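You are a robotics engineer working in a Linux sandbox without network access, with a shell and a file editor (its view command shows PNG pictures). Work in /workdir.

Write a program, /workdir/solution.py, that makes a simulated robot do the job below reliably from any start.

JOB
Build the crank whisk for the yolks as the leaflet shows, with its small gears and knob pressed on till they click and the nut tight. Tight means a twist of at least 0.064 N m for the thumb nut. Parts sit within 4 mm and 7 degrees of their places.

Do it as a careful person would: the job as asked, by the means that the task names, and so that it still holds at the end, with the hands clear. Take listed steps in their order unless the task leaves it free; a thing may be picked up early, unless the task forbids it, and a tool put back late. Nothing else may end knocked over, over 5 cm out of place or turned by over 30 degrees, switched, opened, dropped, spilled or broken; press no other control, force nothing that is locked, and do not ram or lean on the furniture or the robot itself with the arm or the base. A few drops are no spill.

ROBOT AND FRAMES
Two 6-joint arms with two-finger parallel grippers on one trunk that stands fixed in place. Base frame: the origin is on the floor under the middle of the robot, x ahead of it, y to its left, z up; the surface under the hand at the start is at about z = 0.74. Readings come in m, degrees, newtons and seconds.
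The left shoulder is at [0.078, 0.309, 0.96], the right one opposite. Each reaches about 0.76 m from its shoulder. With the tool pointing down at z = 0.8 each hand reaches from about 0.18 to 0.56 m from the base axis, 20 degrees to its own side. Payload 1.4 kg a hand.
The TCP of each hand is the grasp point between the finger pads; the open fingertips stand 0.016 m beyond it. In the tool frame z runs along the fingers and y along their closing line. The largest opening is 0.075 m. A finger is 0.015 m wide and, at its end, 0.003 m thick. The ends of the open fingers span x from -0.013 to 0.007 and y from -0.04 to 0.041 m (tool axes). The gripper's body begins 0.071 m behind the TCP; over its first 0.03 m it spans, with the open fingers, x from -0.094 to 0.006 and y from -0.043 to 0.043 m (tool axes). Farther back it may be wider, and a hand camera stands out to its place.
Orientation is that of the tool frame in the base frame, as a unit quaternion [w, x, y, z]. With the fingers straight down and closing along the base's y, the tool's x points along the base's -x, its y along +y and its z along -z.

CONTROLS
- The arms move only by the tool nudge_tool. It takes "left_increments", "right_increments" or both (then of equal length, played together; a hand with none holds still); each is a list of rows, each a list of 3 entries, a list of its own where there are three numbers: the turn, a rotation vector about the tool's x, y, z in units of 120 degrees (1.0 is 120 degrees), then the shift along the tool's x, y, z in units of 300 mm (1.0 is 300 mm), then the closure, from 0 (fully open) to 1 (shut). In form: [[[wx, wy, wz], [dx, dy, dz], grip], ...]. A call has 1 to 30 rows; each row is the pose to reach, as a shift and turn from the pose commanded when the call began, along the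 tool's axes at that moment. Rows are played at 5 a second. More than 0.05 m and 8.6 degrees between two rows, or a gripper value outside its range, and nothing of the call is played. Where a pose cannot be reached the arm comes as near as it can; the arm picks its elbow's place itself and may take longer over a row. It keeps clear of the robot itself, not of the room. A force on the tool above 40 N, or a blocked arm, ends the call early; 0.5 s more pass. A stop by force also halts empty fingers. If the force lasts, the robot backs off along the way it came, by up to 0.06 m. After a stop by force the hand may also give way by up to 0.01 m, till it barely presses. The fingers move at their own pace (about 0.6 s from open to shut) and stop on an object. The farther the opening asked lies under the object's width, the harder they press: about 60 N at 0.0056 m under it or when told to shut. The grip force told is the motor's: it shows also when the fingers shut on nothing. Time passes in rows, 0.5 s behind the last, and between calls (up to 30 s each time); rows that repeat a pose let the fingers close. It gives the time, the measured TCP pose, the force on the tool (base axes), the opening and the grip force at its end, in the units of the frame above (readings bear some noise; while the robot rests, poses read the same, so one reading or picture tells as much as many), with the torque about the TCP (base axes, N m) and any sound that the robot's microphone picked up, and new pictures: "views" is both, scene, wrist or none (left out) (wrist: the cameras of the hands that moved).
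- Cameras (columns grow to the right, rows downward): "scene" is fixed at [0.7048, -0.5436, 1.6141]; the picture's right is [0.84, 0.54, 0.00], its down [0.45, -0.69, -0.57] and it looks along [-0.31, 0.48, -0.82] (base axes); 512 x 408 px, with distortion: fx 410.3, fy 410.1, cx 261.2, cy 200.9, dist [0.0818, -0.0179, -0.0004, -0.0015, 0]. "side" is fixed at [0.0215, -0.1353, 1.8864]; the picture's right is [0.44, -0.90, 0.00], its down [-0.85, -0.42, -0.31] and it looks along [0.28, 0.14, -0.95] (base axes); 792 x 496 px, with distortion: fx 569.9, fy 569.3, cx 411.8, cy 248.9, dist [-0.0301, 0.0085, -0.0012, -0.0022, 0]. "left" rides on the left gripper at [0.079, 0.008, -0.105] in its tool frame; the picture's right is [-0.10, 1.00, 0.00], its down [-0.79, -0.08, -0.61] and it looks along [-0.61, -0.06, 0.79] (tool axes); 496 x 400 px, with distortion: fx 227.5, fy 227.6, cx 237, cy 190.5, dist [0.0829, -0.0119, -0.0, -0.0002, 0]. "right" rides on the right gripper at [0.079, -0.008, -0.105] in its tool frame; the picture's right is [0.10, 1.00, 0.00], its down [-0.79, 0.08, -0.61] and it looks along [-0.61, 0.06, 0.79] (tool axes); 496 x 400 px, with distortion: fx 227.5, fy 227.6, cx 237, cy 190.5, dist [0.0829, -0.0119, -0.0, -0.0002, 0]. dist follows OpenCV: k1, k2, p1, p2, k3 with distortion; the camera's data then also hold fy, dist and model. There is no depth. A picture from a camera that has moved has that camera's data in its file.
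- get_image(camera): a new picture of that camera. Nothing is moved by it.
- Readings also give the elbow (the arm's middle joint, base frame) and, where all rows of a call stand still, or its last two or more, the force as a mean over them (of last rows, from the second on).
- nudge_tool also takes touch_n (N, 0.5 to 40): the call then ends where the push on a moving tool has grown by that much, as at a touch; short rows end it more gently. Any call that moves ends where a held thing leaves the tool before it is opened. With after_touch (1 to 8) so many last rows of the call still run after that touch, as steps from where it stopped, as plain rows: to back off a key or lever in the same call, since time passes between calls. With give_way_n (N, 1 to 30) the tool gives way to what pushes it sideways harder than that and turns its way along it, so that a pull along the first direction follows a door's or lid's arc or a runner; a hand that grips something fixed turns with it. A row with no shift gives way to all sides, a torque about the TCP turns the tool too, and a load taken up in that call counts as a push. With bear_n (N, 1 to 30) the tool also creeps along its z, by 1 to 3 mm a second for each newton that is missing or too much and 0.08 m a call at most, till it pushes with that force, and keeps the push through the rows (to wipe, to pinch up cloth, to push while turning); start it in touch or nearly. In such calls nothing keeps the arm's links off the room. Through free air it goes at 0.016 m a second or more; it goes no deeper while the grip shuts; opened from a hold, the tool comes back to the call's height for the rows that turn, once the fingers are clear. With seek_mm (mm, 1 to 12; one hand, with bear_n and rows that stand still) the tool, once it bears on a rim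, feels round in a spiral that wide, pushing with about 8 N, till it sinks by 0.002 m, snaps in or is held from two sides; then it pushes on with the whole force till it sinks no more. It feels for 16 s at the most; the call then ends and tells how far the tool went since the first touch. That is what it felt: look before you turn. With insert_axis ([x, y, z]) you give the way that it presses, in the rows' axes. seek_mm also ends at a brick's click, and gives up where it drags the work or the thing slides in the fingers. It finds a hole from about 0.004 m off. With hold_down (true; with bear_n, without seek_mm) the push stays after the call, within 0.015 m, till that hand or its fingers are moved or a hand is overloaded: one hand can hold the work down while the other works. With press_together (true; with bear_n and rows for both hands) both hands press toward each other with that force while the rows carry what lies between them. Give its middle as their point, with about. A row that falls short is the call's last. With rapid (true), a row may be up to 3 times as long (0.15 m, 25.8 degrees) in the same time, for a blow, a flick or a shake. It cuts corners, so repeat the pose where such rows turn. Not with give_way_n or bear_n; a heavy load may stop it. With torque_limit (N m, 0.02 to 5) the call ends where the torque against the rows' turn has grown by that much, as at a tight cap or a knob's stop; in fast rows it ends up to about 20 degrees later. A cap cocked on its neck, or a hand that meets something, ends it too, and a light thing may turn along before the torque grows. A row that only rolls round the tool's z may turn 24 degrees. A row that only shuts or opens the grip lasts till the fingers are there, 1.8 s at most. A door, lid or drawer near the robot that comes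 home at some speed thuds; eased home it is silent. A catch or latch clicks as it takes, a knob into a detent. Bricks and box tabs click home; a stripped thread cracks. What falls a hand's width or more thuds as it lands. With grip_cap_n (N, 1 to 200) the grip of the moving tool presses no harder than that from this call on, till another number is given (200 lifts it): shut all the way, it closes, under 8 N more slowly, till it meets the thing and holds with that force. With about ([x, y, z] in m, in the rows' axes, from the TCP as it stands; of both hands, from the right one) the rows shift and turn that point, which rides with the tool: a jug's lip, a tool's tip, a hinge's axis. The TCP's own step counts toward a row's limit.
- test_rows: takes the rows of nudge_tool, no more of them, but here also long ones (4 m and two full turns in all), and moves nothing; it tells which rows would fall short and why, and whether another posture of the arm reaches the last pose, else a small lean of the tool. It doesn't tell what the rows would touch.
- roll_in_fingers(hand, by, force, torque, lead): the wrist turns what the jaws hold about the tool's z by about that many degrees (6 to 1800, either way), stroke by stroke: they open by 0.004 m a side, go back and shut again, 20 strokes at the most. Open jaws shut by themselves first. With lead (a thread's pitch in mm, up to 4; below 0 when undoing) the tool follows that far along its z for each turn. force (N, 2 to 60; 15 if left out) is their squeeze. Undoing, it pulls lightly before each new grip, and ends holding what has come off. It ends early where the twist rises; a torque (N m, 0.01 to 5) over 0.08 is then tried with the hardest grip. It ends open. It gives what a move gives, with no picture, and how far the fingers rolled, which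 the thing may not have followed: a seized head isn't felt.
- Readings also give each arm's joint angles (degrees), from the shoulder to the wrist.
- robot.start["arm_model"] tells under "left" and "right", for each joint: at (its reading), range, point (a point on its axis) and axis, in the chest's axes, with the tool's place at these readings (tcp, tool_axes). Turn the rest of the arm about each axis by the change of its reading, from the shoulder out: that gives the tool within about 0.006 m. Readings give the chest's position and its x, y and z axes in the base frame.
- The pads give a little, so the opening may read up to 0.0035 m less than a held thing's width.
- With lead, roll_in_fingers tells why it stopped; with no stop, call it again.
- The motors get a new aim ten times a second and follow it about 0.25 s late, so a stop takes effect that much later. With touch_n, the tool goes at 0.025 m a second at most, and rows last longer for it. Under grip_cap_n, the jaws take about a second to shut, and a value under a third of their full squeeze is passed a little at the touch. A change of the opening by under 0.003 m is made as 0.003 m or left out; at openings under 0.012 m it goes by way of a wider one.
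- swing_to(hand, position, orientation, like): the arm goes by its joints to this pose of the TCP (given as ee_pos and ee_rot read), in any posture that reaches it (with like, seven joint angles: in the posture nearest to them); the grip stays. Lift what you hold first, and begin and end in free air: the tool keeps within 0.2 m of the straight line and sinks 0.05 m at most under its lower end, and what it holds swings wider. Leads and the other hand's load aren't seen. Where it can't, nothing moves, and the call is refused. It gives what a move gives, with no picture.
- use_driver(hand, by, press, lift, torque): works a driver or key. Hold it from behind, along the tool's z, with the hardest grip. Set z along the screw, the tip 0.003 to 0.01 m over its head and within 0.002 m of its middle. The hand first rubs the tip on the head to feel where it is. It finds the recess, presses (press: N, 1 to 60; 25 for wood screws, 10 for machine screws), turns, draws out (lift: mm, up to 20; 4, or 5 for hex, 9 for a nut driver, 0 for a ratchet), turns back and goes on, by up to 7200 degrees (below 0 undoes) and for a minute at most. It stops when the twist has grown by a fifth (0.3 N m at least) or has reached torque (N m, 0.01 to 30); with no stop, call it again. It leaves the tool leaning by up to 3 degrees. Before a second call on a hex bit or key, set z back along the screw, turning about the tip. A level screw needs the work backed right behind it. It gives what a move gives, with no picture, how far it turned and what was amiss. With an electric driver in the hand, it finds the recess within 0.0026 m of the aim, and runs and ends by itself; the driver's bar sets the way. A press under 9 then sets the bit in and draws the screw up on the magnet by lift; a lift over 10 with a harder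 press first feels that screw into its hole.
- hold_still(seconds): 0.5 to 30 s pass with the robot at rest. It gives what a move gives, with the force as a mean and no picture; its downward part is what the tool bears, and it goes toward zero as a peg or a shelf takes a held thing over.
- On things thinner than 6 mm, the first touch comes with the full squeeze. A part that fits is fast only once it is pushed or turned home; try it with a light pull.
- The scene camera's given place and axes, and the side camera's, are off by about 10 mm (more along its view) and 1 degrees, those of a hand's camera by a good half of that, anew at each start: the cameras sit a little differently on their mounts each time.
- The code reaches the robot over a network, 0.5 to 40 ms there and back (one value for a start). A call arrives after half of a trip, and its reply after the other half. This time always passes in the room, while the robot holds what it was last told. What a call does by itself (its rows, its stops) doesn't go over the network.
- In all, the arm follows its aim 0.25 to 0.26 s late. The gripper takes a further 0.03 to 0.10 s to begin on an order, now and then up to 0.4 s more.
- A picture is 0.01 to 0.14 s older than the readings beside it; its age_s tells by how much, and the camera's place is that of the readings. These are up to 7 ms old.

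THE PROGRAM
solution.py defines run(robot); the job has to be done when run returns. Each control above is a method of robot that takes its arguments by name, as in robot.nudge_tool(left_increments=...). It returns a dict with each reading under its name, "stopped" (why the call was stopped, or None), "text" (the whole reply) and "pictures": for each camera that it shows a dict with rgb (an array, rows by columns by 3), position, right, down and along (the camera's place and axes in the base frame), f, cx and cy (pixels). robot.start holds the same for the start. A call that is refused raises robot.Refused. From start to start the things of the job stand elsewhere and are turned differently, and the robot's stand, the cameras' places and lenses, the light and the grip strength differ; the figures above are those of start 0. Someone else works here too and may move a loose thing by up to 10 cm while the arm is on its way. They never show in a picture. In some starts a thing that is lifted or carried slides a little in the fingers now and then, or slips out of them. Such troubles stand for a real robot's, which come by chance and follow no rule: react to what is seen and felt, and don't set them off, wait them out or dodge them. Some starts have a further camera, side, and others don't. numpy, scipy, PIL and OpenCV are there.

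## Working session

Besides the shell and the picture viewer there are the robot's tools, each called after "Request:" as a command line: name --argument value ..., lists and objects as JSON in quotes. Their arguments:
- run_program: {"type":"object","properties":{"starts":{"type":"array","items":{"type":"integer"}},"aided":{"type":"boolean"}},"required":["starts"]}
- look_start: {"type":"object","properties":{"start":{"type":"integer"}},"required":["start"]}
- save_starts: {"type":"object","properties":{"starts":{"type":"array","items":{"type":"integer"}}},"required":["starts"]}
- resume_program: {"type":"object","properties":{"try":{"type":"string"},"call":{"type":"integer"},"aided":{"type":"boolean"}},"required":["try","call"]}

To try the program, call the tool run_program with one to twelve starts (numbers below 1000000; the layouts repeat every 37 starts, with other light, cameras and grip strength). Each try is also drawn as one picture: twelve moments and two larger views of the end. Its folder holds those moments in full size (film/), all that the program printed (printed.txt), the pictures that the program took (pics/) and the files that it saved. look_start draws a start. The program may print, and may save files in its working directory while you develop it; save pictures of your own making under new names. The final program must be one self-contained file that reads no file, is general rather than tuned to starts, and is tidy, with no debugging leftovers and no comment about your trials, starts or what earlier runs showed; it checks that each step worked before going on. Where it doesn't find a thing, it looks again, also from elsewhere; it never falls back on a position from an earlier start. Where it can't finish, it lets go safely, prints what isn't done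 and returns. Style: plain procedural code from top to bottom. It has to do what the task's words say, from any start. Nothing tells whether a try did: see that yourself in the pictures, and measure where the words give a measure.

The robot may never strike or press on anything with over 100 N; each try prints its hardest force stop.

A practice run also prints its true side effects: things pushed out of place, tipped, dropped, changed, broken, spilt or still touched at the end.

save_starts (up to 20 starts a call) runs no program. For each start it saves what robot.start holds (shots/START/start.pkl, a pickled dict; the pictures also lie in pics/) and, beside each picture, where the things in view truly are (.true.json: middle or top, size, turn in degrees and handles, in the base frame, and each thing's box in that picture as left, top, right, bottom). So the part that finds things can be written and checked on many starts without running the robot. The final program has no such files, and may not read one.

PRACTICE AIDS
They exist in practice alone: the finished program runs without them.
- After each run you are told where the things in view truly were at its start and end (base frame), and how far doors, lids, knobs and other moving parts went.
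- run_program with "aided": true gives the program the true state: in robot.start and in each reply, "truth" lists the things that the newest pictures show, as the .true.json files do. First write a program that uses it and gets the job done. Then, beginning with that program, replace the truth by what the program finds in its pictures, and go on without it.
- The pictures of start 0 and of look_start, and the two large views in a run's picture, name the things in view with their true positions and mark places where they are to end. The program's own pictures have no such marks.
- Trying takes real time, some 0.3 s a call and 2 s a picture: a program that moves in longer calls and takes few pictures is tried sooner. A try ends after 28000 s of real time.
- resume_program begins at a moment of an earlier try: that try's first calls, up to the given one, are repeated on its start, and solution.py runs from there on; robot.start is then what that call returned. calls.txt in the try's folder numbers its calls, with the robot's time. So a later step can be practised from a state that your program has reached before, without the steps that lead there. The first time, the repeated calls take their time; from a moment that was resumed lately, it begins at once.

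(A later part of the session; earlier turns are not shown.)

```bash
cd /workdir && cat src/f_find.py src/g_look.py
```

```text
MAP_STEP = 0.002
TABLE_WIDTH = 1.22
WHOLE_AREA = (0.1, -0.75), (0.95, 0.95)


def bare_colour(view):
    """The colour of the greyish ground in a picture, as logarithms, or None if too little of it shows."""
    grid = shift_grid(0.5, 0.01, [TABLE]) + view["camera"][:3, 3] * (1, 1, 0)
    pixels = project(view, grid[on_table(grid)])
    colour = np.log(sample(view["rgb"], pixels[sample(view["clear"], pixels) > 0.99]) + 8.0)
    tint = colour - colour.mean(-1, keepdims=True)
    bare = (np.abs(tint).max(-1) < 0.2) & (np.abs(tint[:, 1]) < 0.06) & (colour.mean(-1) > np.log(60))
    return np.median(colour[bare], 0) if bare.sum() > 150 else None


def table_colour(view):
    """The table's colour in a picture: its camera's usual one, as light as it is there."""
    if "white" not in view:
        usual, seen = ARMS[view["hand"]]["white"], bare_colour(view)
        view["white"] = usual if seen is None else usual + (seen - usual).mean()
    return view["white"]


def shades(view, pixels):
    """Redness, blueness and lightness at pixels, all against the table's."""
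    c = np.log(sample(view["rgb"], pixels) + 8.0) - table_colour(view)
    return np.stack([c[..., 0] - c[..., 1], c[..., 2] - c[..., 1], c.mean(-1)], -1)


def unexplained(view):
    """1 where a picture shows neither the gripper nor a known thing, the boards' tops aside."""
    mask = cv2.erode(view["clear"], np.ones((7, 7)))
    for thing in WORLD["things"]:
        for solid in HULLS[thing["kind"]][thing["kind"] in BOARDS:]:
            points = place(thing["pose"], surface([solid], 0.012))
            points = points[(points - view["camera"][:3, 3]) @ view["camera"][:3, 2] > 0.03]
            if len(points):
                outline = cv2.convexHull(np.clip(project(view, points), -3000, 3000).astype(np.int32))
                cv2.polylines(cv2.fillConvexPoly(mask, outline, 0), [outline], True, 0, 6)
    return mask


def table_map(views, low, high, rise=0.0):
    """Pictures blended at some height over the ground: the cells' places, their shades, and how much the
    pictures differ there in fine detail, as they do where something stands out."""
    xs, ys = (np.arange(a, b, MAP_STEP) for a, b in zip(low, high))
    grid = np.stack(np.broadcast_arrays(xs[:, None], ys[None], 0.0), -1)
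    grid[..., 2] = level_at(grid) + rise
    total, weights = np.zeros(grid.shape[:2] + (5,)), np.full(grid.shape[:2], 1e-6)
    for view in views:
        d = grid - view["camera"][:3, 3]
        length = np.linalg.norm(d, axis=-1)
        near = (length < 0.55) & (d @ view["camera"][:3, 2] > 0.5 * length)
        if near.any():
            pixels = project(view, grid[near])
            weight = (sample(unexplained(view), pixels) > 0.99) * (d[near][:, 2] / length[near] ** 3) ** 2
            grey = np.log(view["rgb"].mean(-1).astype(np.float32) + 20)
            fine = np.clip(sample(cv2.GaussianBlur(grey, (0, 0), 0.7) - cv2.GaussianBlur(grey, (0, 0), 2), pixels) / 0.06, -1, 1)
            total[near] += np.c_[shades(view, pixels), fine, fine ** 2] * weight[:, None]
            weights[near] += weight
    total = (total / weights[..., None]).astype(np.float32)
    return dict(grid=grid, shades=total[..., :3], relief=total[..., 4] - total[..., 3] ** 2, seen=weights > 1)


def likeness(chart, shade, tolerance):
    return np.exp(-(((chart["shades"] - shade) * (1, 1, 0.4)) ** 2).sum(-1) / tolerance ** 2).astype(np.float32) * chart["seen"]


def on_table(points, margin=0.0):
    front, right, left = WORLD["table"]
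    x, y = points[..., 0], points[..., 1]
    return (x > front + margin) & (y > right + margin) & (y < left - margin)


def find_table(chart):
    """The table's front edge and its two sides; the wall stands at the left one."""
    x, y = chart["grid"][:, 0, 0], chart["grid"][0, :, 1]
    grey = (np.abs(chart["shades"][..., :2]).max(-1) < 0.09) & (chart["shades"][..., 2] > -0.4) & chart["seen"]
    front = x[np.argmax(gaussian_filter1d(grey[:, (y > -0.3) & (y < 0.5)].mean(1), 1) > 0.45)]
    band = (x > front + 0.02) & (x < front + 0.35)
    share = (grey[band].sum(0) + 1) / (chart["seen"][band].sum(0) + 4)
    right = y[np.convolve(share, np.ones(round(TABLE_WIDTH / MAP_STEP)), "valid").argmax()]
    WORLD["table"] = front, right, right + TABLE_WIDTH


def best_place(chart, merit, weights, yaws, allowed=1.0):
    """The allowed place and the turn at which a pattern of weights gathers most of a map."""
    axis = np.arange(-115, 116) * MAP_STEP
    offsets = np.stack(np.broadcast_arrays(axis[:, None], axis[None]), -1)
    best = (-np.inf,)
    for yaw in yaws:
        pattern = weights(*np.moveaxis(offsets @ yaw_turn(yaw)[:2, :2], -1, 0)).astype(np.float32)
        gain = cv2.filter2D(merit, -1, pattern / np.abs(pattern).sum(), borderType=cv2.BORDER_CONSTANT) * allowed
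        best = max(best, (gain.max(), yaw, gain.argmax()))
    return best[0], frame(yaw_turn(best[1]), np.r_[chart["grid"].reshape(-1, 3)[best[2], :2], TABLE])


def views_of(views, point, count=5, farthest=0.45):
    """The nearest pictures that show a point."""
    around = point + shift_grid(0.015, 0.015)
    ranked = []
    for k, view in enumerate(views):
        d = point - view["camera"][:3, 3]
        share = sample(view["clear"], project(view, around)).mean()
        if share > 0.5 and 0.5 * np.linalg.norm(d) < d @ view["camera"][:3, 2] and np.linalg.norm(d) < farthest:
            ranked.append((np.linalg.norm(d) / share, k))
    return [views[k] for _, k in sorted(ranked)[:count]]


def find_furniture(chart, views):
    """The two boards, the wooden one with its pegs toward the robot, and the leaflet behind them."""
    table = on_table(chart["grid"])
    for kind, shade in zip(BOARDS, ((-0.2, -0.12, -0.04), (0.24, -0.13, -0.33))):
        half = SHAPES[kind][0]["outline"].max(0)
        share, pose = best_place(chart, likeness(chart, shade, 0.15) * table,
                                 lambda u, v: (np.abs(u) < half[0]) & (np.abs(v) < half[1]), range(-180, 0, 2))
        if share > 0.15:
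            pose = fit_pose(SHAPES[kind], pose, views_of(views, pose[:3, 3], 8), [8, 8, 0.01, 0.01, 0.01, 3],
                            reaches=(8, 5, 3, 2))
            WORLD["things"].append(dict(kind=kind, pose=pose))
    share, pose = best_place(chart, likeness(chart, (0.07, -0.18, 0.05), 0.13) * table,
                             lambda u, v: (np.abs(u) < 0.21) * (np.abs(v) < 0.025) * np.sign(v),
                             np.arange(-115, -64, 1.5), on_table(chart["grid"], 0.35))
    if share > 0.05:
        WORLD["things"].append(dict(kind="leaflet", pose=pose @ frame(turn([np.radians(72), 0, 0]))))


def find_room(views):
    """The table and what furniture is on it."""
    WORLD.update(things=[], table=(0.3, -0.35, 0.55))
    for hand in SIDE:
        colours = [bare_colour(view) for view in views if view["hand"] == hand]
        ARMS[hand]["white"] = np.median([colour for colour in colours if colour is not None], 0)
    chart = table_map(views, *WHOLE_AREA, 0.01)
    find_table(chart)
    find_furniture(chart, views)


def level_at(points, inset=0.0):
    """The height of the table or of a board under points."""
    levels = np.full(points.shape[:-1], TABLE)
    for thing in WORLD["things"]:
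        if thing["kind"] in BOARDS:
            flat = place(inverse(thing["pose"]), points)[..., :2]
            levels[(np.abs(flat) < SHAPES[thing["kind"]][0]["outline"].max(0) - inset).all(-1)] = TABLE + 0.01
    return levels


def spot_of(kind, pose):
    return place(pose, np.array(KINDS[kind]["spot"]) / 1000)


def set_down(kind, R, spot):
    """The pose of a part so turned, with its middle over spot, that just touches what is under it."""
    pose = frame(R, spot - R @ KINDS[kind]["spot"] / 1000)
    points = place(pose, SKINS[kind][::3])
    return shifted(pose, UP * (level_at(points, 0.002) - points[:, 2]).max())


def spins(kind):
    return [yaw_turn(spin) for spin in np.arange(0, KINDS[kind]["repeat"] - 0.1, KINDS[kind]["yaw_step"])]


def covers_near(point, but=None):
    """The shapes that may hide something at a point."""
    return [(SHAPES[t["kind"]], t["pose"]) for t in WORLD["things"] if t is not but and t["kind"] != "leaflet"
            and np.linalg.norm(t["pose"][:2, 3] - point[:2]) < (0.25 if t["kind"] in BOARDS else 0.13)]


def polish(kind, pose, views, covers):
    """Fit a loose part closely, given that it lies on something. Returns the trust in its pose, and that pose."""
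    solids = SHAPES[kind]
    pose = free = fit_pose(solids, pose, views, [3, 3, 3, 6, 6, 6], covers)
    even = np.ptp(level_at(place(pose, SKINS[kind]))) == 0
    tilt = angle_between(pose[:3, 2], UP)
    lean = min((rest - tilt for rest in KINDS[kind]["rests"]), key=abs)
    lying = abs(lean) < (14 if even else 3)
    R = turn(unit(np.cross(UP, pose[:3, 2]) + 1e-9) * np.radians(lean * lying)) @ pose[:3, :3]
    spot = spot_of(kind, pose)
    rise = spot_of(kind, set_down(kind, R, spot))[2] - spot[2]
    sight = unit(views[0]["camera"][:3, 3] - spot)
    if even or abs(rise) > 0.002:
        pose = set_down(kind, R, spot + sight * rise / max(sight[2], 0.5))
    sway = (0.1 if abs(R[2, 2]) > 0.99 else 2) if lying else 4
    pose = fit_pose(solids, pose, views, [3, 3, 0.1 if even else 0.7, sway, sway, 6], covers, (3, 2, 1.5))
    fits = (trust(kind, pose, views, covers), pose), (0.7 * trust(kind, free, views, covers), free)
    return max(fits, key=lambda fit: fit[0])


def locate(kind, views, spot, reach, rests, covers):
    """The best pose of a part whose middle is within reach of spot. Returns the trust in it, and that pose."""
    solids, best = SHAPES[kind], (-1.0, None)
    uneven = np.ptp(level_at(spot + shift_grid(np.ptp(SKINS[kind], axis=0).max() / 2 + reach, 0.005))) > 0
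    lean = (4 if kind in ("bowl", "lid", "cover") else 11) if uneven else 2
    for tilt in rests:
        tipped = turn([0, np.radians(tilt), 0])
        turns = [yaw_turn(yaw) @ tipped for yaw in range(0, 360, 8 if kind == "beater" else 20)]
        poses = [set_down(kind, R, spot) for R in (turns if tilt % 180 else tipped @ spins(kind))]
        if uneven:
            poses = [shifted(pose, UP * (TABLE - place(pose, SKINS[kind][::3])[:, 2].min())) for pose in poses]
        ranked = search_pose(solids, poses, views[:4], shift_grid(reach, 0.0025, (0, 0.005, 0.01) if uneven else (0,)), 1.5)
        for _, pose in ranked[:3 + 2 * uneven]:
            for _ in range(1 + uneven):
                pose = hunt_pose(solids, pose, views, [2, 2, 2 if uneven else 0.5, lean, lean, 4], covers, spot_of(kind, pose))
                if KINDS[kind]["repeat"] < 360:
                    pose = search_pose(solids, pose @ frame(spins(kind)), views, shift_grid(0.001, 0.001), 0.0)[0][1]
            best = max(best, polish(kind, pose, views, covers), key=lambda entry: entry[0])
    return best


def patches(chart, kind):
    """Places in a map that look like a kind of part, likeliest first."""
    spec, grid = KINDS[kind], chart["grid"]
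    if kind == "cover":
        radii = np.hypot(*np.mgrid[-9:10, -9:10]) * MAP_STEP
        ring, hole = (cv2.filter2D(chart["shades"][..., 2], -1, mask / mask.sum())
                      for mask in ((radii > 0.012) & (radii < 0.017), radii < 0.009))
        merit = np.clip(np.minimum(ring + 0.1, ring - hole), 0, 1) * 2
    elif spec["shade"]:
        merit = likeness(chart, spec["shade"], 0.13 + 0.19 * np.linalg.norm(spec["shade"][:2]))
    else:
        steps = cv2.morphologyEx(grid[..., 2], cv2.MORPH_GRADIENT, np.ones((4, 4))) > 0
        merit = 3 * chart["relief"] * np.where(steps, 0.25, 1)
    small, blur = spec["size"] == 6, spec["size"] / 1000 / MAP_STEP
    merit = merit * on_table(grid, 0.004 if small else 0.008)
    merit = cv2.GaussianBlur(merit, (0, 0), blur) - small * cv2.GaussianBlur(merit, (0, 0), 3 * blur)
    peaks = (merit == cv2.dilate(merit, np.ones((17, 17)))) & (merit > 0.1)
    return grid[peaks][np.argsort(-merit[peaks])]


def shade_of(kind, pose, views):
    """The middle shade of a part's outer faces in pictures."""
    solids = [solid for solid in SHAPES[kind] if not solid["clear"]]
    points = place(pose, surface(solids, 0.004))
    seen = []
    for view in views:
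        pixels = project(view, points)
        seen.append(shades(view, pixels)[sample(view["clear"], pixels) > 0.99])
    return np.median(np.concatenate(seen + [np.zeros((1, 3))]), 0)


def overlap(a, b):
    """The share of one thing's surface that lies at or in another."""
    near = cKDTree(place(b["pose"], SKINS[b["kind"]])).query(place(a["pose"], SKINS[a["kind"]][::3]), distance_upper_bound=0.004)
    return np.isfinite(near[0]).mean()


def missing_kinds():
    known = [thing["kind"] for thing in WORLD["things"]]
    return [kind for kind, spec in KINDS.items() for _ in range(spec["count"] - known.count(kind))]


def admit(fit, least):
    """Add a find to the known things if it is missing, well borne out, and lies in no other part."""
    parts = [thing for thing in WORLD["things"] if thing["kind"] in KINDS]
    if fit["kind"] not in missing_kinds() or fit["trust"] < least or any(overlap(fit, part) > 0.3 for part in parts):
        return False
    WORLD["things"].append(fit)
    return True


def shown(kind, pose, views, covers=()):
    """How well pictures show a part's edges: about 1 or more where it truly is."""
    return support(SHAPES[kind], pose, views, covers) / KINDS[kind]["support"]


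def trust(kind, pose, views, covers):
    """How far the edges and the colour in pictures bear a part out: about 1 or more where it truly is."""
    usual = KINDS[kind]["shade"] or (0, 0, 0)
    off = np.linalg.norm((shade_of(kind, pose, views) - usual) * (1, 1, 0.3 * bool(KINDS[kind]["shade"])))
    edges = shown(kind, pose, views, covers)
    if kind == "beater":
        edges = min(edges, support(SHAPES[kind][1:], pose, views, covers) / 0.3)
    return edges / (1 + (off / (0.3 + 0.55 * np.linalg.norm(usual[:2]))) ** 4)


def doubts_of(kind, pose):
    """How often a part was thought to be about here and then did not show."""
    return sum(k == kind and np.linalg.norm(at - spot_of(kind, pose)) < 0.02 for k, at in WORLD["doubted"])


def find_parts(views, low, high, least, tries):
    """Look in an area for the parts that are missing, and add what is found with some least trust to the known things."""
    WORLD["fits"] = {}  #dev
    for kinds in [[kind] for kind in KINDS if KINDS[kind]["shade"]] + [[kind for kind in KINDS if not KINDS[kind]["shade"]]]:
        count, fits = sum(map(missing_kinds().count, kinds)), []
        if not count:
            continue
        chart = table_map(views, low, high, {"cover": 0.033, "beater": 0.0}.get(kinds[0], 0.008))
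        for spot in patches(chart, kinds[0])[:2 * count + tries]:
            near = [dict(view, fields={}) for view in views_of(views, spot)]
            for kind in kinds:
                if kind in missing_kinds() and len(near) > 1:
                    reach = 0.01 if KINDS[kind]["size"] < 7 else 0.025 if KINDS[kind]["shade"] else 0.033
                    score, pose = locate(kind, near, spot, reach, KINDS[kind]["rests"], covers_near(spot))
                    fits.append(dict(kind=kind, pose=pose, trust=(score > 0.5) * score * 0.8 ** doubts_of(kind, pose)))
                    if admit(fits[-1], 1.0):
                        break
        WORLD["fits"][kinds[0]] = [(f["kind"][0]+'%.2f'%(f["trust"])) for f in fits]  #dev
        for fit in sorted(fits, key=lambda entry: -entry["trust"]):
            admit(fit, least)


# Postures of the left arm, high over the table, that tell the errors of its joints apart.
SURVEY = np.radians([[49, 12, 14, -31, -39, 71], [40, 28, -13, -20, -27, 62], [32, 25, -16, -26, -1, 50],
                     [30, 23, 10, -18, 27, -53], [19, 48, -28, -23, 34, -72], [23, 38, -34, -18, 6, -79],
                     [-9, -30, 39, -30, -11, -89], [-48, 39, -22, -31, 35, -60], [-35, 44, -38, -14, -1, -66],
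                     [-30, 38, -16, -19, 31, -76], [-25, 41, -20, -16, 30, -65], [-6, 32, -27, -26, 0, 11],
                     [-17, 17, 10, -21, -31, 74], [-48, 14, 6, -18, 7, 89]])


def view_postures(hand, points, near, far):
    """Random postures in which a hand's camera sees one of the points past its fingers, and the camera's poses."""
    random, count = WORLD["random"], len(points)
    wrist = np.radians(random.uniform((-15, -85, -65, -105), (15, 35, 65, 105), (count, 4)))
    wrist[:, 0] += np.radians(heading((points - shoulder(hand)).T))
    R = Rotation.from_euler("ZYX", wrist[:, :3]).as_matrix() @ turn(wrist[:, 3:] * UP) @ DOWN
    sight = unit(random.uniform((-0.65, -0.4, 1), (-0.17, 0.4, 1), (count, 3))) * random.uniform(near, far, (count, 1))
    q = rough_joints(hand, frame(R, points - np.einsum("nij,nj->ni", R, sight + camera_mount(hand)[:3, 3])))
    q = q[joint_margin(q) > 5]
    return q, true_tool(hand, q) @ camera_mount(hand, ARMS[hand]["errors"])


def in_picture(hand, cameras, points, gap):
    """For each pose of a hand's camera, which points lie in its picture clear of the fingers and the robot's stand."""
    view, eyes = ARMS[hand]["view"], cameras[:, None, :3, 3]
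    own = (points - eyes) @ cameras[:, :3, :3]
    over = (eyes[..., 0] > 0.175) | (np.cross((0.175, 0, 0.86) - eyes, points - eyes)[..., 1] < 0)
    return over * sample(clear_area(dict(view, gap=gap), 8), project(dict(lens=view["lens"], camera=np.eye(4)), own))


def placed_balls(hand, q):
    """Centres and radii of the balls that fill an arm in a posture."""
    balls = hand_balls(ARMS[hand]["gap"])
    centres, radii = arm_balls(hand, q)
    return np.r_[place(true_tool(hand, q), balls[:, :3]), centres], np.r_[balls[:, 3], radii]


def look_past(hand, farthest=1.0):
    """A picture in which what the other arm hides, up to some distance, is left out."""
    view = look(hand)
    centres, radii = placed_balls(OTHER[hand], ARMS[OTHER[hand]]["q"])
    depths = (centres - view["camera"][:3, 3]) @ view["camera"][:3, 2]
    near = (depths > 0.03) & (np.linalg.norm(centres - view["camera"][:3, 3], axis=1) < farthest)
    sizes = 1.5 + 1.2 * view["lens"]["f"] * radii[near] / depths[near]
    for spot, size in zip(np.round(8 * project(view, centres[near])), np.round(8 * sizes)):
        cv2.circle(view["clear"], (int(spot[0]), int(spot[1])), int(size), 0, -1, shift=3)
    return view


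def open_sight(eyes, points, centres, radii):
    """The share of some points that balls do not hide, for each of some eyes."""
    sight = points - eyes[:, None]
    lengths = np.linalg.norm(sight, axis=-1, keepdims=True)
    along = (sight / lengths) @ np.swapaxes(centres - eyes[:, None], 1, 2)
    aside = ((centres - eyes[:, None]) ** 2).sum(-1)[:, None] - along ** 2
    return 1 - ((aside < (1.2 * radii) ** 2) & (along > 0) & (along < lengths)).any(-1).mean(-1)


def viewpoints(hands, points, distance, slope, unlike, subject, beside):
    """The best few hands and postures for seeing some points from about some distance."""
    middle, options = (points.min(0) + points.max(0)) / 2, []
    others = obstacles(subject).data
    others = others[(np.linalg.norm(others - middle, axis=1) < distance) & (others[:, 2] > points[:, 2].min() + 0.01)]
    others = others[::max(1, len(others) // 300)]
    for hand in hands:
        q, cameras = view_postures(hand, np.tile(middle, (2500, 1)), distance, 1.7 * distance)
        sight = middle - cameras[:, :3, 3]
        length = np.linalg.norm(sight, axis=1)
        merit = distance / length / (1 + ((np.degrees(np.arcsin(-sight[:, 2] / length)) - slope) / 25) ** 2)
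        merit *= in_picture(hand, cameras, points, ARMS[hand]["gap"]).mean(1) ** 3
        merit /= 1 + 0.4 * np.linalg.norm((q - ARMS[hand]["q"]) * JOINT_REACH, axis=1)
        if unlike is not None:
            merit *= 0.15 + np.cross(unit(sight * (1, 1, 0)), unit((middle - unlike[:3, 3]) * (1, 1, 0)))[:, 2] ** 2
        for other in beside:
            merit *= np.interp(arms_apart(hand, q, other), (0.015, 0.016, 0.06), (0, 0.7, 1))
        best = np.argsort(-merit)[:min(250, np.count_nonzero(merit))]
        best = best[posture_room(hand, q[best], other=False) > 0.015][:60]
        centres, radii = placed_balls(OTHER[hand], beside[0]) if len(beside) else (np.zeros((0, 3)), np.zeros(0))
        shares = open_sight(cameras[best, :3, 3], points, np.r_[centres, others], np.r_[radii, np.full(len(others), 0.002)])
        options += [(-merit[k] * (0.05 + share) ** 1.5, hand, k, q[k]) for k, share in zip(best, shares)]
    return [(hand, q) for _, hand, _, q in sorted(options)[:6]]


def peer(hands, points, distance, slope, unlike=None, subject=None, beside=()):
    """Bring the best placed free camera to see some points, and return its hand.

    slope is the wanted angle of the view under the level; unlike is a camera whose view this one
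    should cross; beside are postures of the other arm to keep clear of.
    """
    for scale in (1, 1.3, 1.7):
        for hand, q in viewpoints(hands, points, scale * distance, slope, unlike, subject, beside):
            if travel(hand, q, make_way=not len(beside), rest=2):
                return hand
        note("  no view", scale, hands)  #dev
    raise Trouble("no camera can get a view")


def skin_points(kind, pose, count=40):
    return place(pose, SKINS[kind][np.linspace(0, len(SKINS[kind]) - 1, count).astype(int)])


def in_sight(thing, view):
    """The share of a thing that no other known thing hides in a picture."""
    others = obstacles(thing).data
    return open_sight(view["camera"][None, :3, 3], skin_points(thing["kind"], thing["pose"]), others, 0.0015)[0]


def free_hands():
    return [hand for hand in SIDE if ARMS[hand]["held"] is None]


def close_views(thing, slope=50):
    """Two close pictures of a thing from different sides."""
    points, views = skin_points(thing["kind"], thing["pose"]), []
    distance = 0.15 + 0.45 * np.ptp(SKINS[thing["kind"]], axis=0).max()
    beside = [arm["q"] for arm in ARMS.values() if arm["held"] is not None]
    for _ in range(2):
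        hand = peer(free_hands(), points, distance, slope, views[0]["camera"] if views else None, thing, beside)
        views.append(look_past(hand))
    return views


def table_cells(step):
    """Places on the table within reach and in front of the leaflet."""
    cells = shift_grid(1.2, step, [TABLE])
    reach = np.min([np.linalg.norm((cells - shoulder(hand))[:, :2], axis=1) for hand in SIDE], 0)
    keep = on_table(cells, 0.005) & (reach < 0.73)
    for thing in WORLD["things"]:
        if thing["kind"] == "leaflet":
            own = place(inverse(thing["pose"]), cells)
            keep &= (own[:, 2] > 0) | (np.abs(own[:, 0]) > 0.21)
    return cells[keep]


def sweep(cells):
    """Pictures from above all parts that show each of some places twice."""
    WORLD["floor"] = TABLE + 0.09
    options, qualities, chosen, views = [], [], {hand: [] for hand in SIDE}, []
    for hand in free_hands():
        q, cameras = view_postures(hand, cells[WORLD["random"].integers(len(cells), size=3000)], 0.21, 0.3)
        low = np.flatnonzero(true_tool(hand, q)[:, 2, 3] > TABLE + 0.12)[:500]
        low = low[posture_room(hand, q[low], other=False) > 0.02]
        sight = cells - cameras[low, None, :3, 3]
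        length = np.linalg.norm(sight, axis=-1)
        clear = in_picture(hand, cameras[low], cells + 0.01 * UP, 0.075)
        qualities += list(clear * np.minimum(0.28 / length, 1) ** 4 * (sight[..., 2] < -0.5 * length))
        options += [(hand, posture) for posture in q[low]]
    need = np.full(len(cells), 2.0)
    for _ in range(20 if options else 0):
        gains = (np.minimum(qualities, need) * need).sum(1)
        if gains.max() < min(8, 0.15 * len(cells)):
            break
        hand, q = options[gains.argmax()]
        chosen[hand].append(q)
        need = np.maximum(need - qualities[gains.argmax()], 0)
        qualities[gains.argmax()] *= 0
    try:
        for hand, postures in chosen.items():
            while postures:
                nearest = np.linalg.norm((postures - ARMS[hand]["q"]) * JOINT_REACH, axis=1).argmin()
                if travel(hand, postures.pop(nearest), grip=0.0, rest=2):
                    views.append(look_past(hand))
    finally:
        WORLD["floor"] = TABLE
    return views


def survey():
    """Calibrate both arms on the table's grain, then find the table, the furniture and the parts."""
    views = []
    for hand in ("right", "left"):
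        ARMS[hand]["errors"] = ERROR_MEAN.copy()
        swing(OTHER[hand], mirrored(OTHER[hand], PARK))
        for k, q in enumerate(SURVEY):
            swing(hand, mirrored(hand, q), grip=float(k % 2), rest=2)
            views.append(look(hand))
    swing("left", PARK, grip=0.0)
    calibrate(views)
    for hand in SIDE:
        fit_mount(hand, views)
    if calibrate(views) > 1.5:
        raise Trouble("the cameras could not be calibrated")
    for view in views:
        mount = camera_mount(view["hand"], ARMS[view["hand"]]["errors"])
        ARMS[view["hand"]]["view"] = dict(lens=view["lens"], rgb=view["rgb"], tool=np.eye(4), camera=mount)
    find_room(views)
    cells = table_cells(0.03)
    views += sweep(cells)
    misfit = calibrate(views)
    find_room(views)
    keep_survey(views, misfit)  #dev
    find_parts(views, cells.min(0)[:2] - 0.03, cells.max(0)[:2] + 0.03, 0.6, 3)
    for kind in missing_kinds()[:1]:
        seek(kind)
```

```bash
cd /workdir && cat src/h_grip.py src/i_carry.py
```

```text
# How each part is gripped and fitted, in kg, mm and degrees. width: between the pads; stretches: heights where the
# pads may touch; lean: how far the fingers may point off its axis; round: whether its turn is of no matter;
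# tip: how far it may lean when let go and still come to rest as meant; rise: from how high over its seat it is
# lowered; entry: the height where it begins to fit closely; rest: the height where it stays till pressed or turned.
HANDLING = {
    "bowl": dict(mass=0.44, width=5.5, stretches=[(72, 89)], lean=36, round=False, tip=0, rise=40, entry=0, rest=0),
    "beater": dict(mass=0.02, width=5.3, stretches=[(72, 97), (2, 18)], lean=126, round=True, tip=0, rise=92, entry=19, rest=0),
    "lid": dict(mass=0.16, width=9.6, stretches=[(30, 68)], lean=72, round=False, tip=0, rise=45, entry=25, rest=0),
    "small gear": dict(mass=0.005, width=23, stretches=[(0.5, 10)], lean=114, round=True, tip=40, rise=30, entry=10, rest=0.5),
    "drive gear": dict(mass=0.04, width=20.5, stretches=[(11, 36)], lean=96, round=True, tip=36, rise=80, entry=64, rest=0),
    "cover": dict(mass=0.06, width=34, stretches=[(22, 35)], lean=72, round=False, tip=0, rise=76, entry=18, rest=0),
    "crank": dict(mass=0.03, width=30, stretches=[(0.5, 15.5)], lean=72, round=False, tip=0, rise=42, entry=16, rest=0),
    "nut": dict(mass=0.01, width=24.6, stretches=[(3, 14.9)], lean=102, round=True, tip=40, rise=25, entry=6.5, rest=0),
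    "knob": dict(mass=0.01, width=24.6, stretches=[(21, 33)], lean=114, round=True, tip=0, rise=36, entry=17, rest=1),
}
HOVER = 0.045
TIP = np.array([0.0005, 0, 0.016])
NUT_FOOT = np.array([-0.001, 0, 0.0213])
NUT_PUSH, NUT_TWIST = 8.0, 0.13
THREAD, PITCH = 2160, 0.001
CRANK_TURN = -55


def opening(kind):
    """How wide the fingers open to take a part or to let it go."""
    return {"bowl": 0.03, "beater": 0.02}.get(kind, HANDLING[kind]["width"] / 1000 + 0.012)


def grasp_table(kind):
    """Tool poses in a part's frame, by way of holding and by turn round the part, with their costs."""
    spec = HANDLING[kind]
    if "grasps" in spec:
        return spec["grasps"]
    poses, costs = [], []
    for low, high in spec["stretches"]:
        line = np.arange(low, high, 0.5)[:, None] * UP / 1000
        for lean in range(-spec["lean"], spec["lean"] + 1, 6):
            R = tool_turn(0, lean)
            for station in np.linspace(low + 1, high - 1, 4):
                for depth in (3, 6, 10):
                    M = frame(R, (station * UP - R @ (-depth / 6, 0, 15.3 - depth)) / 1000)
                    x, _, z = 1000 * place(inverse(M), line).T
                    contact = 0.5 * ((z < 14.5) & (z > -10) & (x < 5.3) & (x > np.maximum(0.94 * z - 17.8, -12))).sum()
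                    if contact >= 4:
                        poses.append(M)
                        costs.append(8 / min(contact, 14) + (lean / 60) ** 2 + 3 / depth * abs(R[0, 2]))
    if kind == "bowl":
        poses = frame(turn([-0.142, 0, 0]), (0, 0.0558, 0)) @ poses
    axis = np.r_[POST if kind in ("lid", "cover") else (0, 0), 0] / 1000
    poses = frame(turn(np.radians(np.arange(0, 360, 10))[:, None] * UP), axis) @ np.array(poses)[:, None]
    tried, rooms = poses[:, :1] if spec["round"] or kind == "bowl" else poses, []
    for balls in (hand_balls(opening(kind)), hand_balls(spec["width"] / 1000 + 0.005)):
        centres = balls[:, :3] @ np.swapaxes(tried[..., :3, :3], -1, -2) + tried[..., None, :3, 3]
        rooms.append(1000 * (cKDTree(SKINS[kind]).query(centres, distance_upper_bound=0.04)[0] - balls[:, 3]).min(-1))
    costs = np.array(costs)[:, None] + np.where(np.min(rooms, 0) > 1, 1.5 / np.clip(rooms[0], 1, 5), np.inf) + np.zeros(36)
    usable = np.isfinite(costs).any(1)
    spec["grasps"] = poses[usable], costs[usable]
    return spec["grasps"]


def levelled(kind, pose):
    """A round part's pose, spun about its axis so that its y lies level."""
    if not HANDLING[kind]["round"] or abs(pose[2, 2]) > 0.999:
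        return pose
    return pose @ frame(yaw_turn(heading(pose[2, :2])))


def pose_costs(hand, poses, gap, rise, tree):
    """What it costs to lower the tool by rise into each of some poses: the less room and reach to spare, the more.
    A pose that grazes something is a last resort."""
    costs = np.full(len(poses), np.inf)
    low, high = rough_joints(hand, poses), rough_joints(hand, shifted(poses, UP * rise))
    margin = np.minimum(joint_margin(low), joint_margin(high) + 1)
    good = np.flatnonzero(margin > 1.5)
    good = good[np.minimum(body_room(hand, low[good]), body_room(hand, high[good])) > 0]
    good = good[ball_room(*arm_balls(hand, low[good]), tree, 0.01) > 0.005]
    room, balls = np.full(len(poses), 0.008), hand_balls(gap)
    for height in (0, 0.008, 0.02, 0.04):
        room[good] = np.minimum(room[good], hand_room(shifted(poses[good], UP * height), balls, tree, 0.008))
        good = good[room[good] > -0.001]
    margin, room = margin[good], 1000 * room[good]
    costs[good] = np.where(margin > 2.5, 6 / np.maximum(margin - 1.5, 1), 25 - 5 * margin)
    costs[good] += np.where(room > 0.4, 2.5 / np.maximum(room + 0.6, 1), 14 - 8 * room)
    return costs


def grasp_costs(hand, thing, pose, rise, partner=None):
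    """The cost of each grasp of a thing at some pose; partner's costs tell which ways of holding are of use."""
    kind = thing["kind"]
    grasps, own = grasp_table(kind)
    poses, costs = levelled(kind, pose) @ grasps, np.full(own.shape, np.inf)
    wanted = np.isfinite(own) & (poses[..., 2, 2] < 0.05) & (np.abs(poses[..., 2, 1]) < 0.55)
    if partner is not None:
        wanted &= np.isfinite(partner.min(1, keepdims=True) if HANDLING[kind]["round"] else partner)
    if wanted.any():
        costs[wanted] = pose_costs(hand, poses[wanted], opening(kind), rise, obstacles(thing))
        costs[wanted] += 4 * poses[wanted][:, 2, 1] ** 2
    return costs


def with_leeway(costs, steps):
    """Costs of turns round a part, raised where the turns some steps to either side are worse."""
    return sum(np.clip(np.roll(costs, step, -1), costs, costs + 8) for step in (-steps, 0, 0, steps)) / 4


def cheapest(kind, taking, leaving):
    """The cost and the index of the best grasp for taking a part at one place and leaving it at another."""
    if HANDLING[kind]["round"]:
        leaving = with_leeway(leaving, 1).min(1, keepdims=True)
    total = grasp_table(kind)[1] + taking + leaving
    return total.min(), np.unravel_index(total.argmin(), total.shape)


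def clutter(*but):
    """A search tree, in plan, of all that stands on the table and the boards."""
    points = obstacles(*but).data
    return cKDTree(points[points[:, 2] > level_at(points, -0.001) + 0.003, :2])


def reach_of(hand, points):
    return np.linalg.norm((points - shoulder(hand))[..., :2], axis=-1)


def even_cells(radius, step=0.015):
    """Places on the table or on a board with level ground all round them."""
    cells = table_cells(step)
    cells = cells[on_table(cells, radius + 0.025)]
    levels = level_at(cells[:, None] + shift_grid(radius, radius / 4))
    cells[:, 2] = levels[:, 0]
    return cells[np.ptp(levels, axis=1) == 0]


def resting_places(hand, then, thing, count, border=0.06):
    """A few free places for a thing, handy for one hand and then for the next, and some border away from the table's
    edges: its pose at rest in each, and the poses in which it may be let go there, with their extra costs."""
    kind, spec, random = thing["kind"], HANDLING[thing["kind"]], WORLD["random"]
    radius = 0.068 if kind in ("lid", "cover") else 0.055 if kind in ("beater", "crank", "drive gear") else 0.035
    cells, tree = even_cells(radius), clutter(thing)
    room = tree.query(cells[:, :2])[0] - radius
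    cost = (np.maximum(reach_of(hand, cells) - 0.45, 0) + 1.3 * np.maximum(reach_of(then, cells) - 0.42, 0)
            + 2 * np.maximum(0.32 - cells[:, 0], 0) + 2 * np.maximum(0.07 - room, 0) + 0.02 * random.random(len(cells)))
    cost += 0.1 * ~on_table(cells, border)
    cost[room < 0.005] = np.inf
    upright = KINDS[kind]["rests"][0] == 0
    toppled = upright and thing["pose"][2, 2] < 0.6
    for _ in range(count):
        if not np.isfinite(cost).any():
            return
        spot = cells[cost.argmin()]
        cost[np.linalg.norm(cells - spot, axis=1) < 0.07] = np.inf
        yaws = np.arange(0, 360, 72) + 72 * random.random()
        tilts = [t for t in KINDS[kind]["rests"] if 0 < t < 170 and (toppled or not upright)] + [0] * upright
        for tilt in tilts:
            for yaw in yaws[:1] if spec["round"] and not tilt else yaws:
                rest = set_down(kind, yaw_turn(yaw) @ turn([0, np.radians(tilt), 0]), spot)
                releases = [(0, rest)]
                if toppled and not tilt:
                    releases += [(2 * share, set_down(kind, yaw_turn(y) @ turn([0, np.radians(share * spec["tip"]), 0]), spot))
                                 for y in yaws for share in (0.5, 1)]
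                if tree.query(place(rest, SKINS[kind][::5])[:, :2])[0].min() > 0.012:
                    yield rest, releases


def plan_grasp(thing, seat):
    """Choose a hand and a grasp to bring a thing to its seat, or first to a handier place, which is then given too."""
    kind, random = thing["kind"], WORLD["random"]
    grasps, rise = grasp_table(kind)[0], HANDLING[kind]["rise"] / 1000
    takes = {hand: grasp_costs(hand, thing, thing["pose"], HOVER) for hand in SIDE}
    seats = {hand: grasp_costs(hand, thing, seat, rise) for hand in SIDE}
    failures = WORLD["failures"]
    for hand in SIDE:
        takes[hand] += 0.5 * min(failures, 4) * (random.random((len(grasps), 1)) + random.random(36))
    options = [cheapest(kind, takes[hand], seats[hand]) + (hand, None) for hand in SIDE]
    direct = min(option[0] for option in options)  #dev
    hand, then = (min(SIDE, key=lambda h: (costs[h] + grasp_table(kind)[1]).min()) for costs in (takes, seats))
    for enough, count in ((7 + failures, 3), (22, 12)):
        if min(option[0] for option in options) < enough:
            break
        for rest, releases in resting_places(hand, then, thing, count):
            later = min(cheapest(kind, grasp_costs(h, thing, rest, HOVER, seats[h]), seats[h])[0] for h in SIDE)
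            for extra, release in releases:
                cost, index = cheapest(kind, takes[hand], grasp_costs(hand, thing, release, HOVER, takes[hand]))
                options.append((0.4 * cost + extra + min(later, 30) + 1 + 2 * thing.get("shifts", 0), index, hand, release))
    cost, index, hand, release = min(options, key=lambda option: option[0])
    if np.isinf(cost):
        raise Trouble(f"no way to take the {kind}")
    grasp = inverse(thing["pose"]) @ levelled(kind, thing["pose"]) @ grasps[index]
    note("plan", kind, hand, "direct", direct, "cost", cost, "lean", round(np.degrees(np.arctan2(grasps[index[0], 0, 0, 2], -grasps[index[0], 0, 2, 2]))), "take", takes[hand][index], "own", grasp_table(kind)[1][index], "stage" if release is not None else "")  #dev
    return hand, grasp, release


def whisk_places(bowl):
    """Places for the bowl in which both hands can work on it freely, the best first, and no two much alike."""
    cells, tree = even_cells(0.064), clutter(bowl)
    cells = cells[tree.query(cells[:, :2])[0] > 0.082]
    poses = np.array([bowl["pose"]] + [frame(yaw_turn(yaw), cell) for cell in cells for yaw in range(0, 360, 30)])
    posts = (poses @ np.r_[np.array(POST) / 1000, 0, 1])[:, :3]
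    handles = (poses @ (-0.115, 0, 0, 1))[:, :3]
    left, right = reach_of("left", posts), reach_of("right", posts)
    cost = (6 * np.maximum(np.minimum(left, right) - 0.41, 0) + 1.5 * np.maximum(right - 0.45, 0)
            + np.maximum(left - 0.47, 0) + 3 * np.maximum(0.33 - poses[:, 0, 3], 0)
            + 3 * np.maximum(0.12 - tree.query(poses[:, :2, 3])[0], 0) + np.maximum(0.1 - tree.query(handles[:, :2])[0], 0)
            + 0.15 * np.linalg.norm(poses[:, :3, 3] - bowl["pose"][:3, 3], axis=1) + 0.2 * (np.arange(len(poses)) > 0))
    for _ in range(min(25, len(poses))):
        best = cost.argmin()
        yield cost[best], poses[best]
        cost[(np.linalg.norm(handles - handles[best], axis=1) < 0.06) & (np.linalg.norm(posts - posts[best], axis=1) < 0.04)] += 0.1
        cost[best] = np.inf


def taking_cost(thing, others):
    """The cost of the best grasp of a loose part among some other things, 15 at the most."""
    things, WORLD["things"] = WORLD["things"], others
    cost = min((grasp_costs(hand, thing, thing["pose"], HOVER) + grasp_table(thing["kind"])[1]).min() for hand in SIDE)
    WORLD["things"] = things
    return min(cost, 15)


def hindrance(bowl, pose):
    """How much harder the whisk, built in some pose, makes it to take the parts near it."""
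    others, total = [thing for thing in WORLD["things"] if thing is not bowl], 0.0
    whisk = [dict(kind="bowl", pose=pose), dict(kind="lid", pose=shifted(pose, UP * 0.078))]
    for thing in others:
        if thing["kind"] in HANDLING and np.linalg.norm((thing["pose"] - pose)[:2, 3]) < 0.26:
            cost = taking_cost(thing, others + whisk[:1 if thing["kind"] in ("beater", "lid") else 2])
            if cost > 5:
                total += max(cost - max(taking_cost(thing, others), 5), 0)
    return total


def plan_bowl(bowl):
    """The hand, the grasp and the new pose for moving the bowl, or None if it may stay."""
    takes = {hand: grasp_costs(hand, bowl, bowl["pose"], HOVER) for hand in SIDE}
    best, plan = np.inf, None
    for cost, pose in whisk_places(bowl):
        if cost > best - 0.03:
            break
        option = None
        if not np.array_equal(pose, bowl["pose"]):
            effort, index, hand = min(cheapest("bowl", takes[h], grasp_costs(h, bowl, pose, HOVER, takes[h])) + (h,) for h in SIDE)
            if effort > 6:
                continue
            option = hand, grasp_table("bowl")[0][index], pose
        base = cost  #dev
        cost += 0.05 * hindrance(bowl, pose)
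        note("  place", base, cost, pose[:2, 3], heading(pose[:2, 0]))  #dev
        if cost < best:
            best, plan = cost, option
    return plan


def forget(thing):
    WORLD["things"][:] = [other for other in WORLD["things"] if other is not thing]


def seek(kind, around=None):
    """Search for a missing part, and any others: first near a place, if one is given, then all over the table."""
    for radius, least in ((0.17, 0.75), (2, 0.7), (2, 0.2))[around is None:]:
        cells = table_cells(0.03)
        if radius < 1:
            cells = cells[np.linalg.norm((cells - around)[:, :2], axis=1) < radius]
        if kind in missing_kinds() and len(cells) and WORLD["sweeps"] < 12:
            WORLD["sweeps"] += 0.25 if radius < 1 else 1
            find_parts(sweep(cells), cells.min(0)[:2] - 0.03, cells.max(0)[:2] + 0.03, least, 7)
            note("seek", radius, missing_kinds(), WORLD["fits"])  #dev


def inspect(thing):
    """Fit a loose part anew in close pictures, and return these. If it is not there, it is sought instead."""
    kind, spot = thing["kind"], spot_of(thing["kind"], thing["pose"])
    views, covers = close_views(thing), covers_near(spot, thing)
    fits = [polish(kind, thing["pose"], views, covers)]
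    if fits[0][0] < 1.3 or len(KINDS[kind]["rests"]) > 1:
        fits.append(locate(kind, views, spot, 0.03 if thing.get("unsettled") else 0.008, KINDS[kind]["rests"], covers))
    score, pose = max(fits, key=lambda fit: fit[0])
    thing.update(pose=pose, trust=score, unsettled=False, seen=WORLD["reply"]["time_s"])
    note("inspect", kind, [round(f[0], 2) for f in fits], "trust", thing["trust"], "moved", 1000 * (spot_of(kind, pose) - spot), "tilt", angle_between(pose[:3, 2], UP))  #dev
    snap("inspect " + kind, views, [(kind, pose)])  #dev
    if score < max(0.75 - 0.08 * doubts_of(kind, pose), 0.55):
        WORLD["doubted"].append((kind, spot))
        forget(thing)
        seek(kind, spot)
        return None
    return views


def loose_parts():
    held = [id(arm["held"]) for arm in ARMS.values()]
    return [thing for thing in WORLD["things"] if thing["kind"] in KINDS and "level" not in thing and id(thing) not in held]


def recheck(point, reach, but=None, age=150):
    """Look again at the loose parts that may have been moved to within reach of a point, unless they were seen
    less than some seconds ago. True if all lie as known."""
    unmoved = True
    for thing in loose_parts():
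        kind, spot = thing["kind"], spot_of(thing["kind"], thing["pose"])
        distance = np.linalg.norm((skin_points(kind, thing["pose"]) - point)[:, :2], axis=1).min()
        if thing is not but and distance < reach + 0.1 and WORLD["reply"]["time_s"] >= thing.get("seen", -age) + age:
            unmoved &= inspect(thing) is not None and np.linalg.norm(spot_of(kind, thing["pose"]) - spot) < 0.008
    return unmoved


def room_for(thing, pose):
    """Whether a place meant for a thing is still as free as it was thought to be."""
    middle = spot_of(thing["kind"], pose)
    return recheck(middle, np.linalg.norm((skin_points(thing["kind"], pose) - middle)[:, :2], axis=1).max(), thing)


def go_to(hand, goal, **options):
    if not travel(hand, joints_for(hand, goal), **options):
        raise Trouble(f"the {hand} hand finds no way")


def settle(hand, goal, tolerance=0.0006, free=True):
    """Bring the tool exactly to a pose."""
    for _ in range(4):
        if move(hand, goal, free=free)["stopped"]:
            raise Trouble(f"the {hand} hand was stopped: {WORLD['reply']['stopped']}")
        if np.linalg.norm((tool(hand) - goal)[:3, 3]) < tolerance:
            break


def lower(hand, goal, heights, speed=0.006):
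    """Go down to a pose by way of some heights over it. False if something holds the tool up."""
    WORLD["place"] = goal[:3, 3]
    for height in heights:
        for extra in (0, 0.002, 0.005):
            if move(hand, shifted(goal, UP * (height - extra)), speed, free=height > 0.005 and not extra)["stopped"]:
                raise Trouble(f"the {hand} hand was stopped: {WORLD['reply']['stopped']}")
            over = tool(hand)[2, 3] - goal[2, 3] - height
            if not 0.0025 < over < 0.01:
                break
        if over > 0.0025:
            note("held up at", height, 1000 * (tool(hand) - goal)[:3, 3])  #dev
            return False
    return True


def lift(hand, height):
    """Go straight up as far as the arm allows, by height at the most."""
    poses = shifted(np.tile(tool(hand), (8, 1, 1)), np.arange(1, 9)[:, None] * UP * height / 8)
    count = np.cumprod(joint_margin(joints_for(hand, poses)) > 0.5).sum()
    return move(hand, poses[max(count, 1) - 1], 0.01)


def let_go(hand):
    """Open the fingers a little and leave what they held where it is."""
    arm = ARMS[hand]
    thing = arm["held"]
    thing["pose"] = tool(hand) @ arm["hold"]
    unloaded = arm["aim"] - load_lead(hand, arm["q"])
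    play_rows(hand, [unloaded] * 5, [arm["grip"]] * 2 + [grip_for(opening(thing["kind"]))] * 3)
    arm["held"] = None


def still_held(hand):
    arm = ARMS[hand]
    width = HANDLING[arm["held"]["kind"]]["width"] / 1000
    return min(0.4 * width - 0.0012, width - 0.006) < arm["gap"] < width + 0.005 and arm["gap"] >= width - 0.0048


def pick(hand, thing, grasp, views):
    """Take a thing with a grasp, after a last look from above it, and lift it."""
    arm, kind = ARMS[hand], thing["kind"]
    set_grip(hand, grip_for(opening(kind)))
    go_to(hand, shifted(thing["pose"] @ grasp, UP * HOVER), rest=2)
    pose, last, covers = thing["pose"], look_past(hand), covers_near(thing["pose"][:3, 3], thing)
    note("in sight", in_sight(thing, last))  #dev
    if in_sight(thing, last) > 0.5:
        pose = fit_pose(SHAPES[kind], pose, [last] + views, [1, 1, 0.3, 1, 1, 1], covers, (3, 2, 1.5))
        pose = apparent_pose(SHAPES[kind], pose, last, 2.0, 0.3, covers)
        note("hover", kind, shown(kind, pose, [last], covers), 1000 * (pose - thing["pose"])[:3, 3])  #dev
        snap("hover " + kind, [last], [(kind, pose)])  #dev
        if shown(kind, pose, [last], covers) < 0.55:
            raise Trouble(f"the {kind} is no longer where it was")
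    thing["unsettled"], goal = True, pose @ grasp
    if not lower(hand, goal, (0.025, 0.008)):
        raise Trouble(f"something is in the way to the {kind}")
    settle(hand, shifted(goal, UP * 0.008), 0.001)
    if not lower(hand, goal, (0,), 0.004):
        raise Trouble(f"the fingers do not get round the {kind}")
    if np.linalg.norm((tool(hand) - goal)[:3, 3] + 0.0005 * UP) > 0.001:
        settle(hand, shifted(goal, -0.0005 * UP), 0.001, False)
    if np.linalg.norm((tool(hand) - goal)[:3, 3]) > 0.004:
        raise Trouble(f"something pushes the fingers off the {kind}")
    shut_on(hand, HANDLING[kind]["width"] / 1000)
    if np.linalg.norm((tool(hand) - goal)[:3, 3]) > 0.008:
        set_grip(hand, grip_for(opening(kind)))
        raise Trouble(f"the fingers have met something other than the {kind}")
    hold = inverse(tool(hand)) @ pose
    centred = (inverse(grasp) - hold)[1, 3]
    arm.update(held=thing, hold=shifted(hold, (0, centred, 0)))
    note("gripped", kind, "gap", 1000 * arm["gap"], arm["squeeze"], "off", 1000 * (tool(hand) - goal)[:3, 3])  #dev
    if not still_held(hand) or lift(hand, HOVER)["stopped"] or not still_held(hand):
        raise Trouble(f"the {kind} is not in the fingers")


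def carry_goal(hand, pose, rise):
    """The cost and the pose of the best way for the tool to lower what it holds into a pose."""
    arm = ARMS[hand]
    kind, hold, spins = arm["held"]["kind"], arm["hold"], np.zeros(1)
    if HANDLING[kind]["round"]:
        hold, spins = hold @ frame(yaw_turn(heading(hold[1, :2]) - 90)), np.arange(0, 360, 5)
    goals = levelled(kind, pose) @ frame(turn(np.radians(spins)[:, None] * UP)) @ inverse(hold)
    costs = with_leeway(pose_costs(hand, goals, opening(kind), rise, obstacles()), 1) + 4 * goals[:, 2, 1] ** 2
    if np.isinf(costs).all():
        q = rough_joints(hand, goals)
        rooms = [joint_margin(q), joint_margin(rough_joints(hand, shifted(goals, UP * rise))) + 1,
                 500 * body_room(hand, q) + 1, 500 * ball_room(*arm_balls(hand, q), obstacles(), 0.01),
                 1000 * hand_room(goals, hand_balls(arm["gap"]), obstacles()) + 2]
        costs = 100 + goals[:, 2, 2] - np.minimum(rooms, 3).min(0) - 0.1 * np.minimum(rooms, 6).sum(0)
    return costs.min(), goals[costs.argmin()]


def put(hand, pose):
    """Set what a hand holds down in a pose."""
    thing, goal = ARMS[hand]["held"], carry_goal(hand, pose, HOVER)[1]
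    go_to(hand, shifted(goal, UP * HOVER))
    if lower(hand, goal, (0.02, 0.006)):
        lower(hand, goal, (-0.001,), 0.003)
    note("put", thing["kind"], 1000 * (tool(hand) - goal)[:3, 3], "gap", 1000 * ARMS[hand]["gap"])  #dev
    let_go(hand)
    if 1 < angle_between(pose[:3, 2], UP) < 45:
        thing["pose"] = set_down(thing["kind"], np.eye(3), spot_of(thing["kind"], thing["pose"]))
    lift(hand, HOVER + 0.02)


def put_aside(hand):
    """Set what a hand holds down in any free place."""
    thing = ARMS[hand]["held"]
    for _ in range(2):
        thing["pose"], options = tool(hand) @ ARMS[hand]["hold"], []
        for rest, releases in resting_places(hand, hand, thing, 4, 0.12):
            as_held = set_down(thing["kind"], thing["pose"][:3, :3], spot_of(thing["kind"], rest))
            releases += [(extra + 3, shifted(pose, UP * 0.005)) for extra, pose in releases] + [(20, as_held)]
            options += [(extra + carry_goal(hand, pose, HOVER)[0], pose) for extra, pose in releases]
        if not options:
            raise Trouble(f"there is no free place for the {thing['kind']}")
        pose = min(options, key=lambda option: option[0])[1]
        if not free_hands() or WORLD["failures"] > 4 or room_for(thing, pose):
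            break
    put(hand, pose)


def put_here(hand):
    """Lower what a hand holds till something bears it, and let it go."""
    arm = ARMS[hand]
    drop = place(tool(hand) @ arm["hold"], SKINS[arm["held"]["kind"]])[:, 2].min() - TABLE
    lower(hand, shifted(tool(hand), -UP * drop), np.arange(0, drop, 0.005)[::-1])
    let_go(hand)
    lift(hand, HOVER)


def loose(kind):
    """The best known loose part of a kind; it is sought if there is none."""
    for _ in range(2):
        things = [thing for thing in loose_parts() if thing["kind"] == kind]
        if things:
            return max(things, key=lambda thing: thing["trust"] + thing.get("shifts", 0))
        seek(kind)
    raise Trouble(f"no {kind} is to be seen")


def fetch(kind, seat):
    """Take a part so that it can be brought to its seat, by way of handier places if need be. Returns the hand."""
    for _ in range(8):
        thing = loose(kind)
        WORLD["place"] = spot_of(kind, thing["pose"])
        views = inspect(thing)
        if views:
            hand, grasp, release = plan_grasp(thing, seat)
            if release is None:
                pick(hand, thing, grasp, views)
                return hand
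            if room_for(thing, release):
                pick(hand, thing, grasp, views)
                put(hand, release)
                thing["shifts"] = thing.get("shifts", 0) + 1
    raise Trouble(f"the {kind} cannot be taken the right way round")
```

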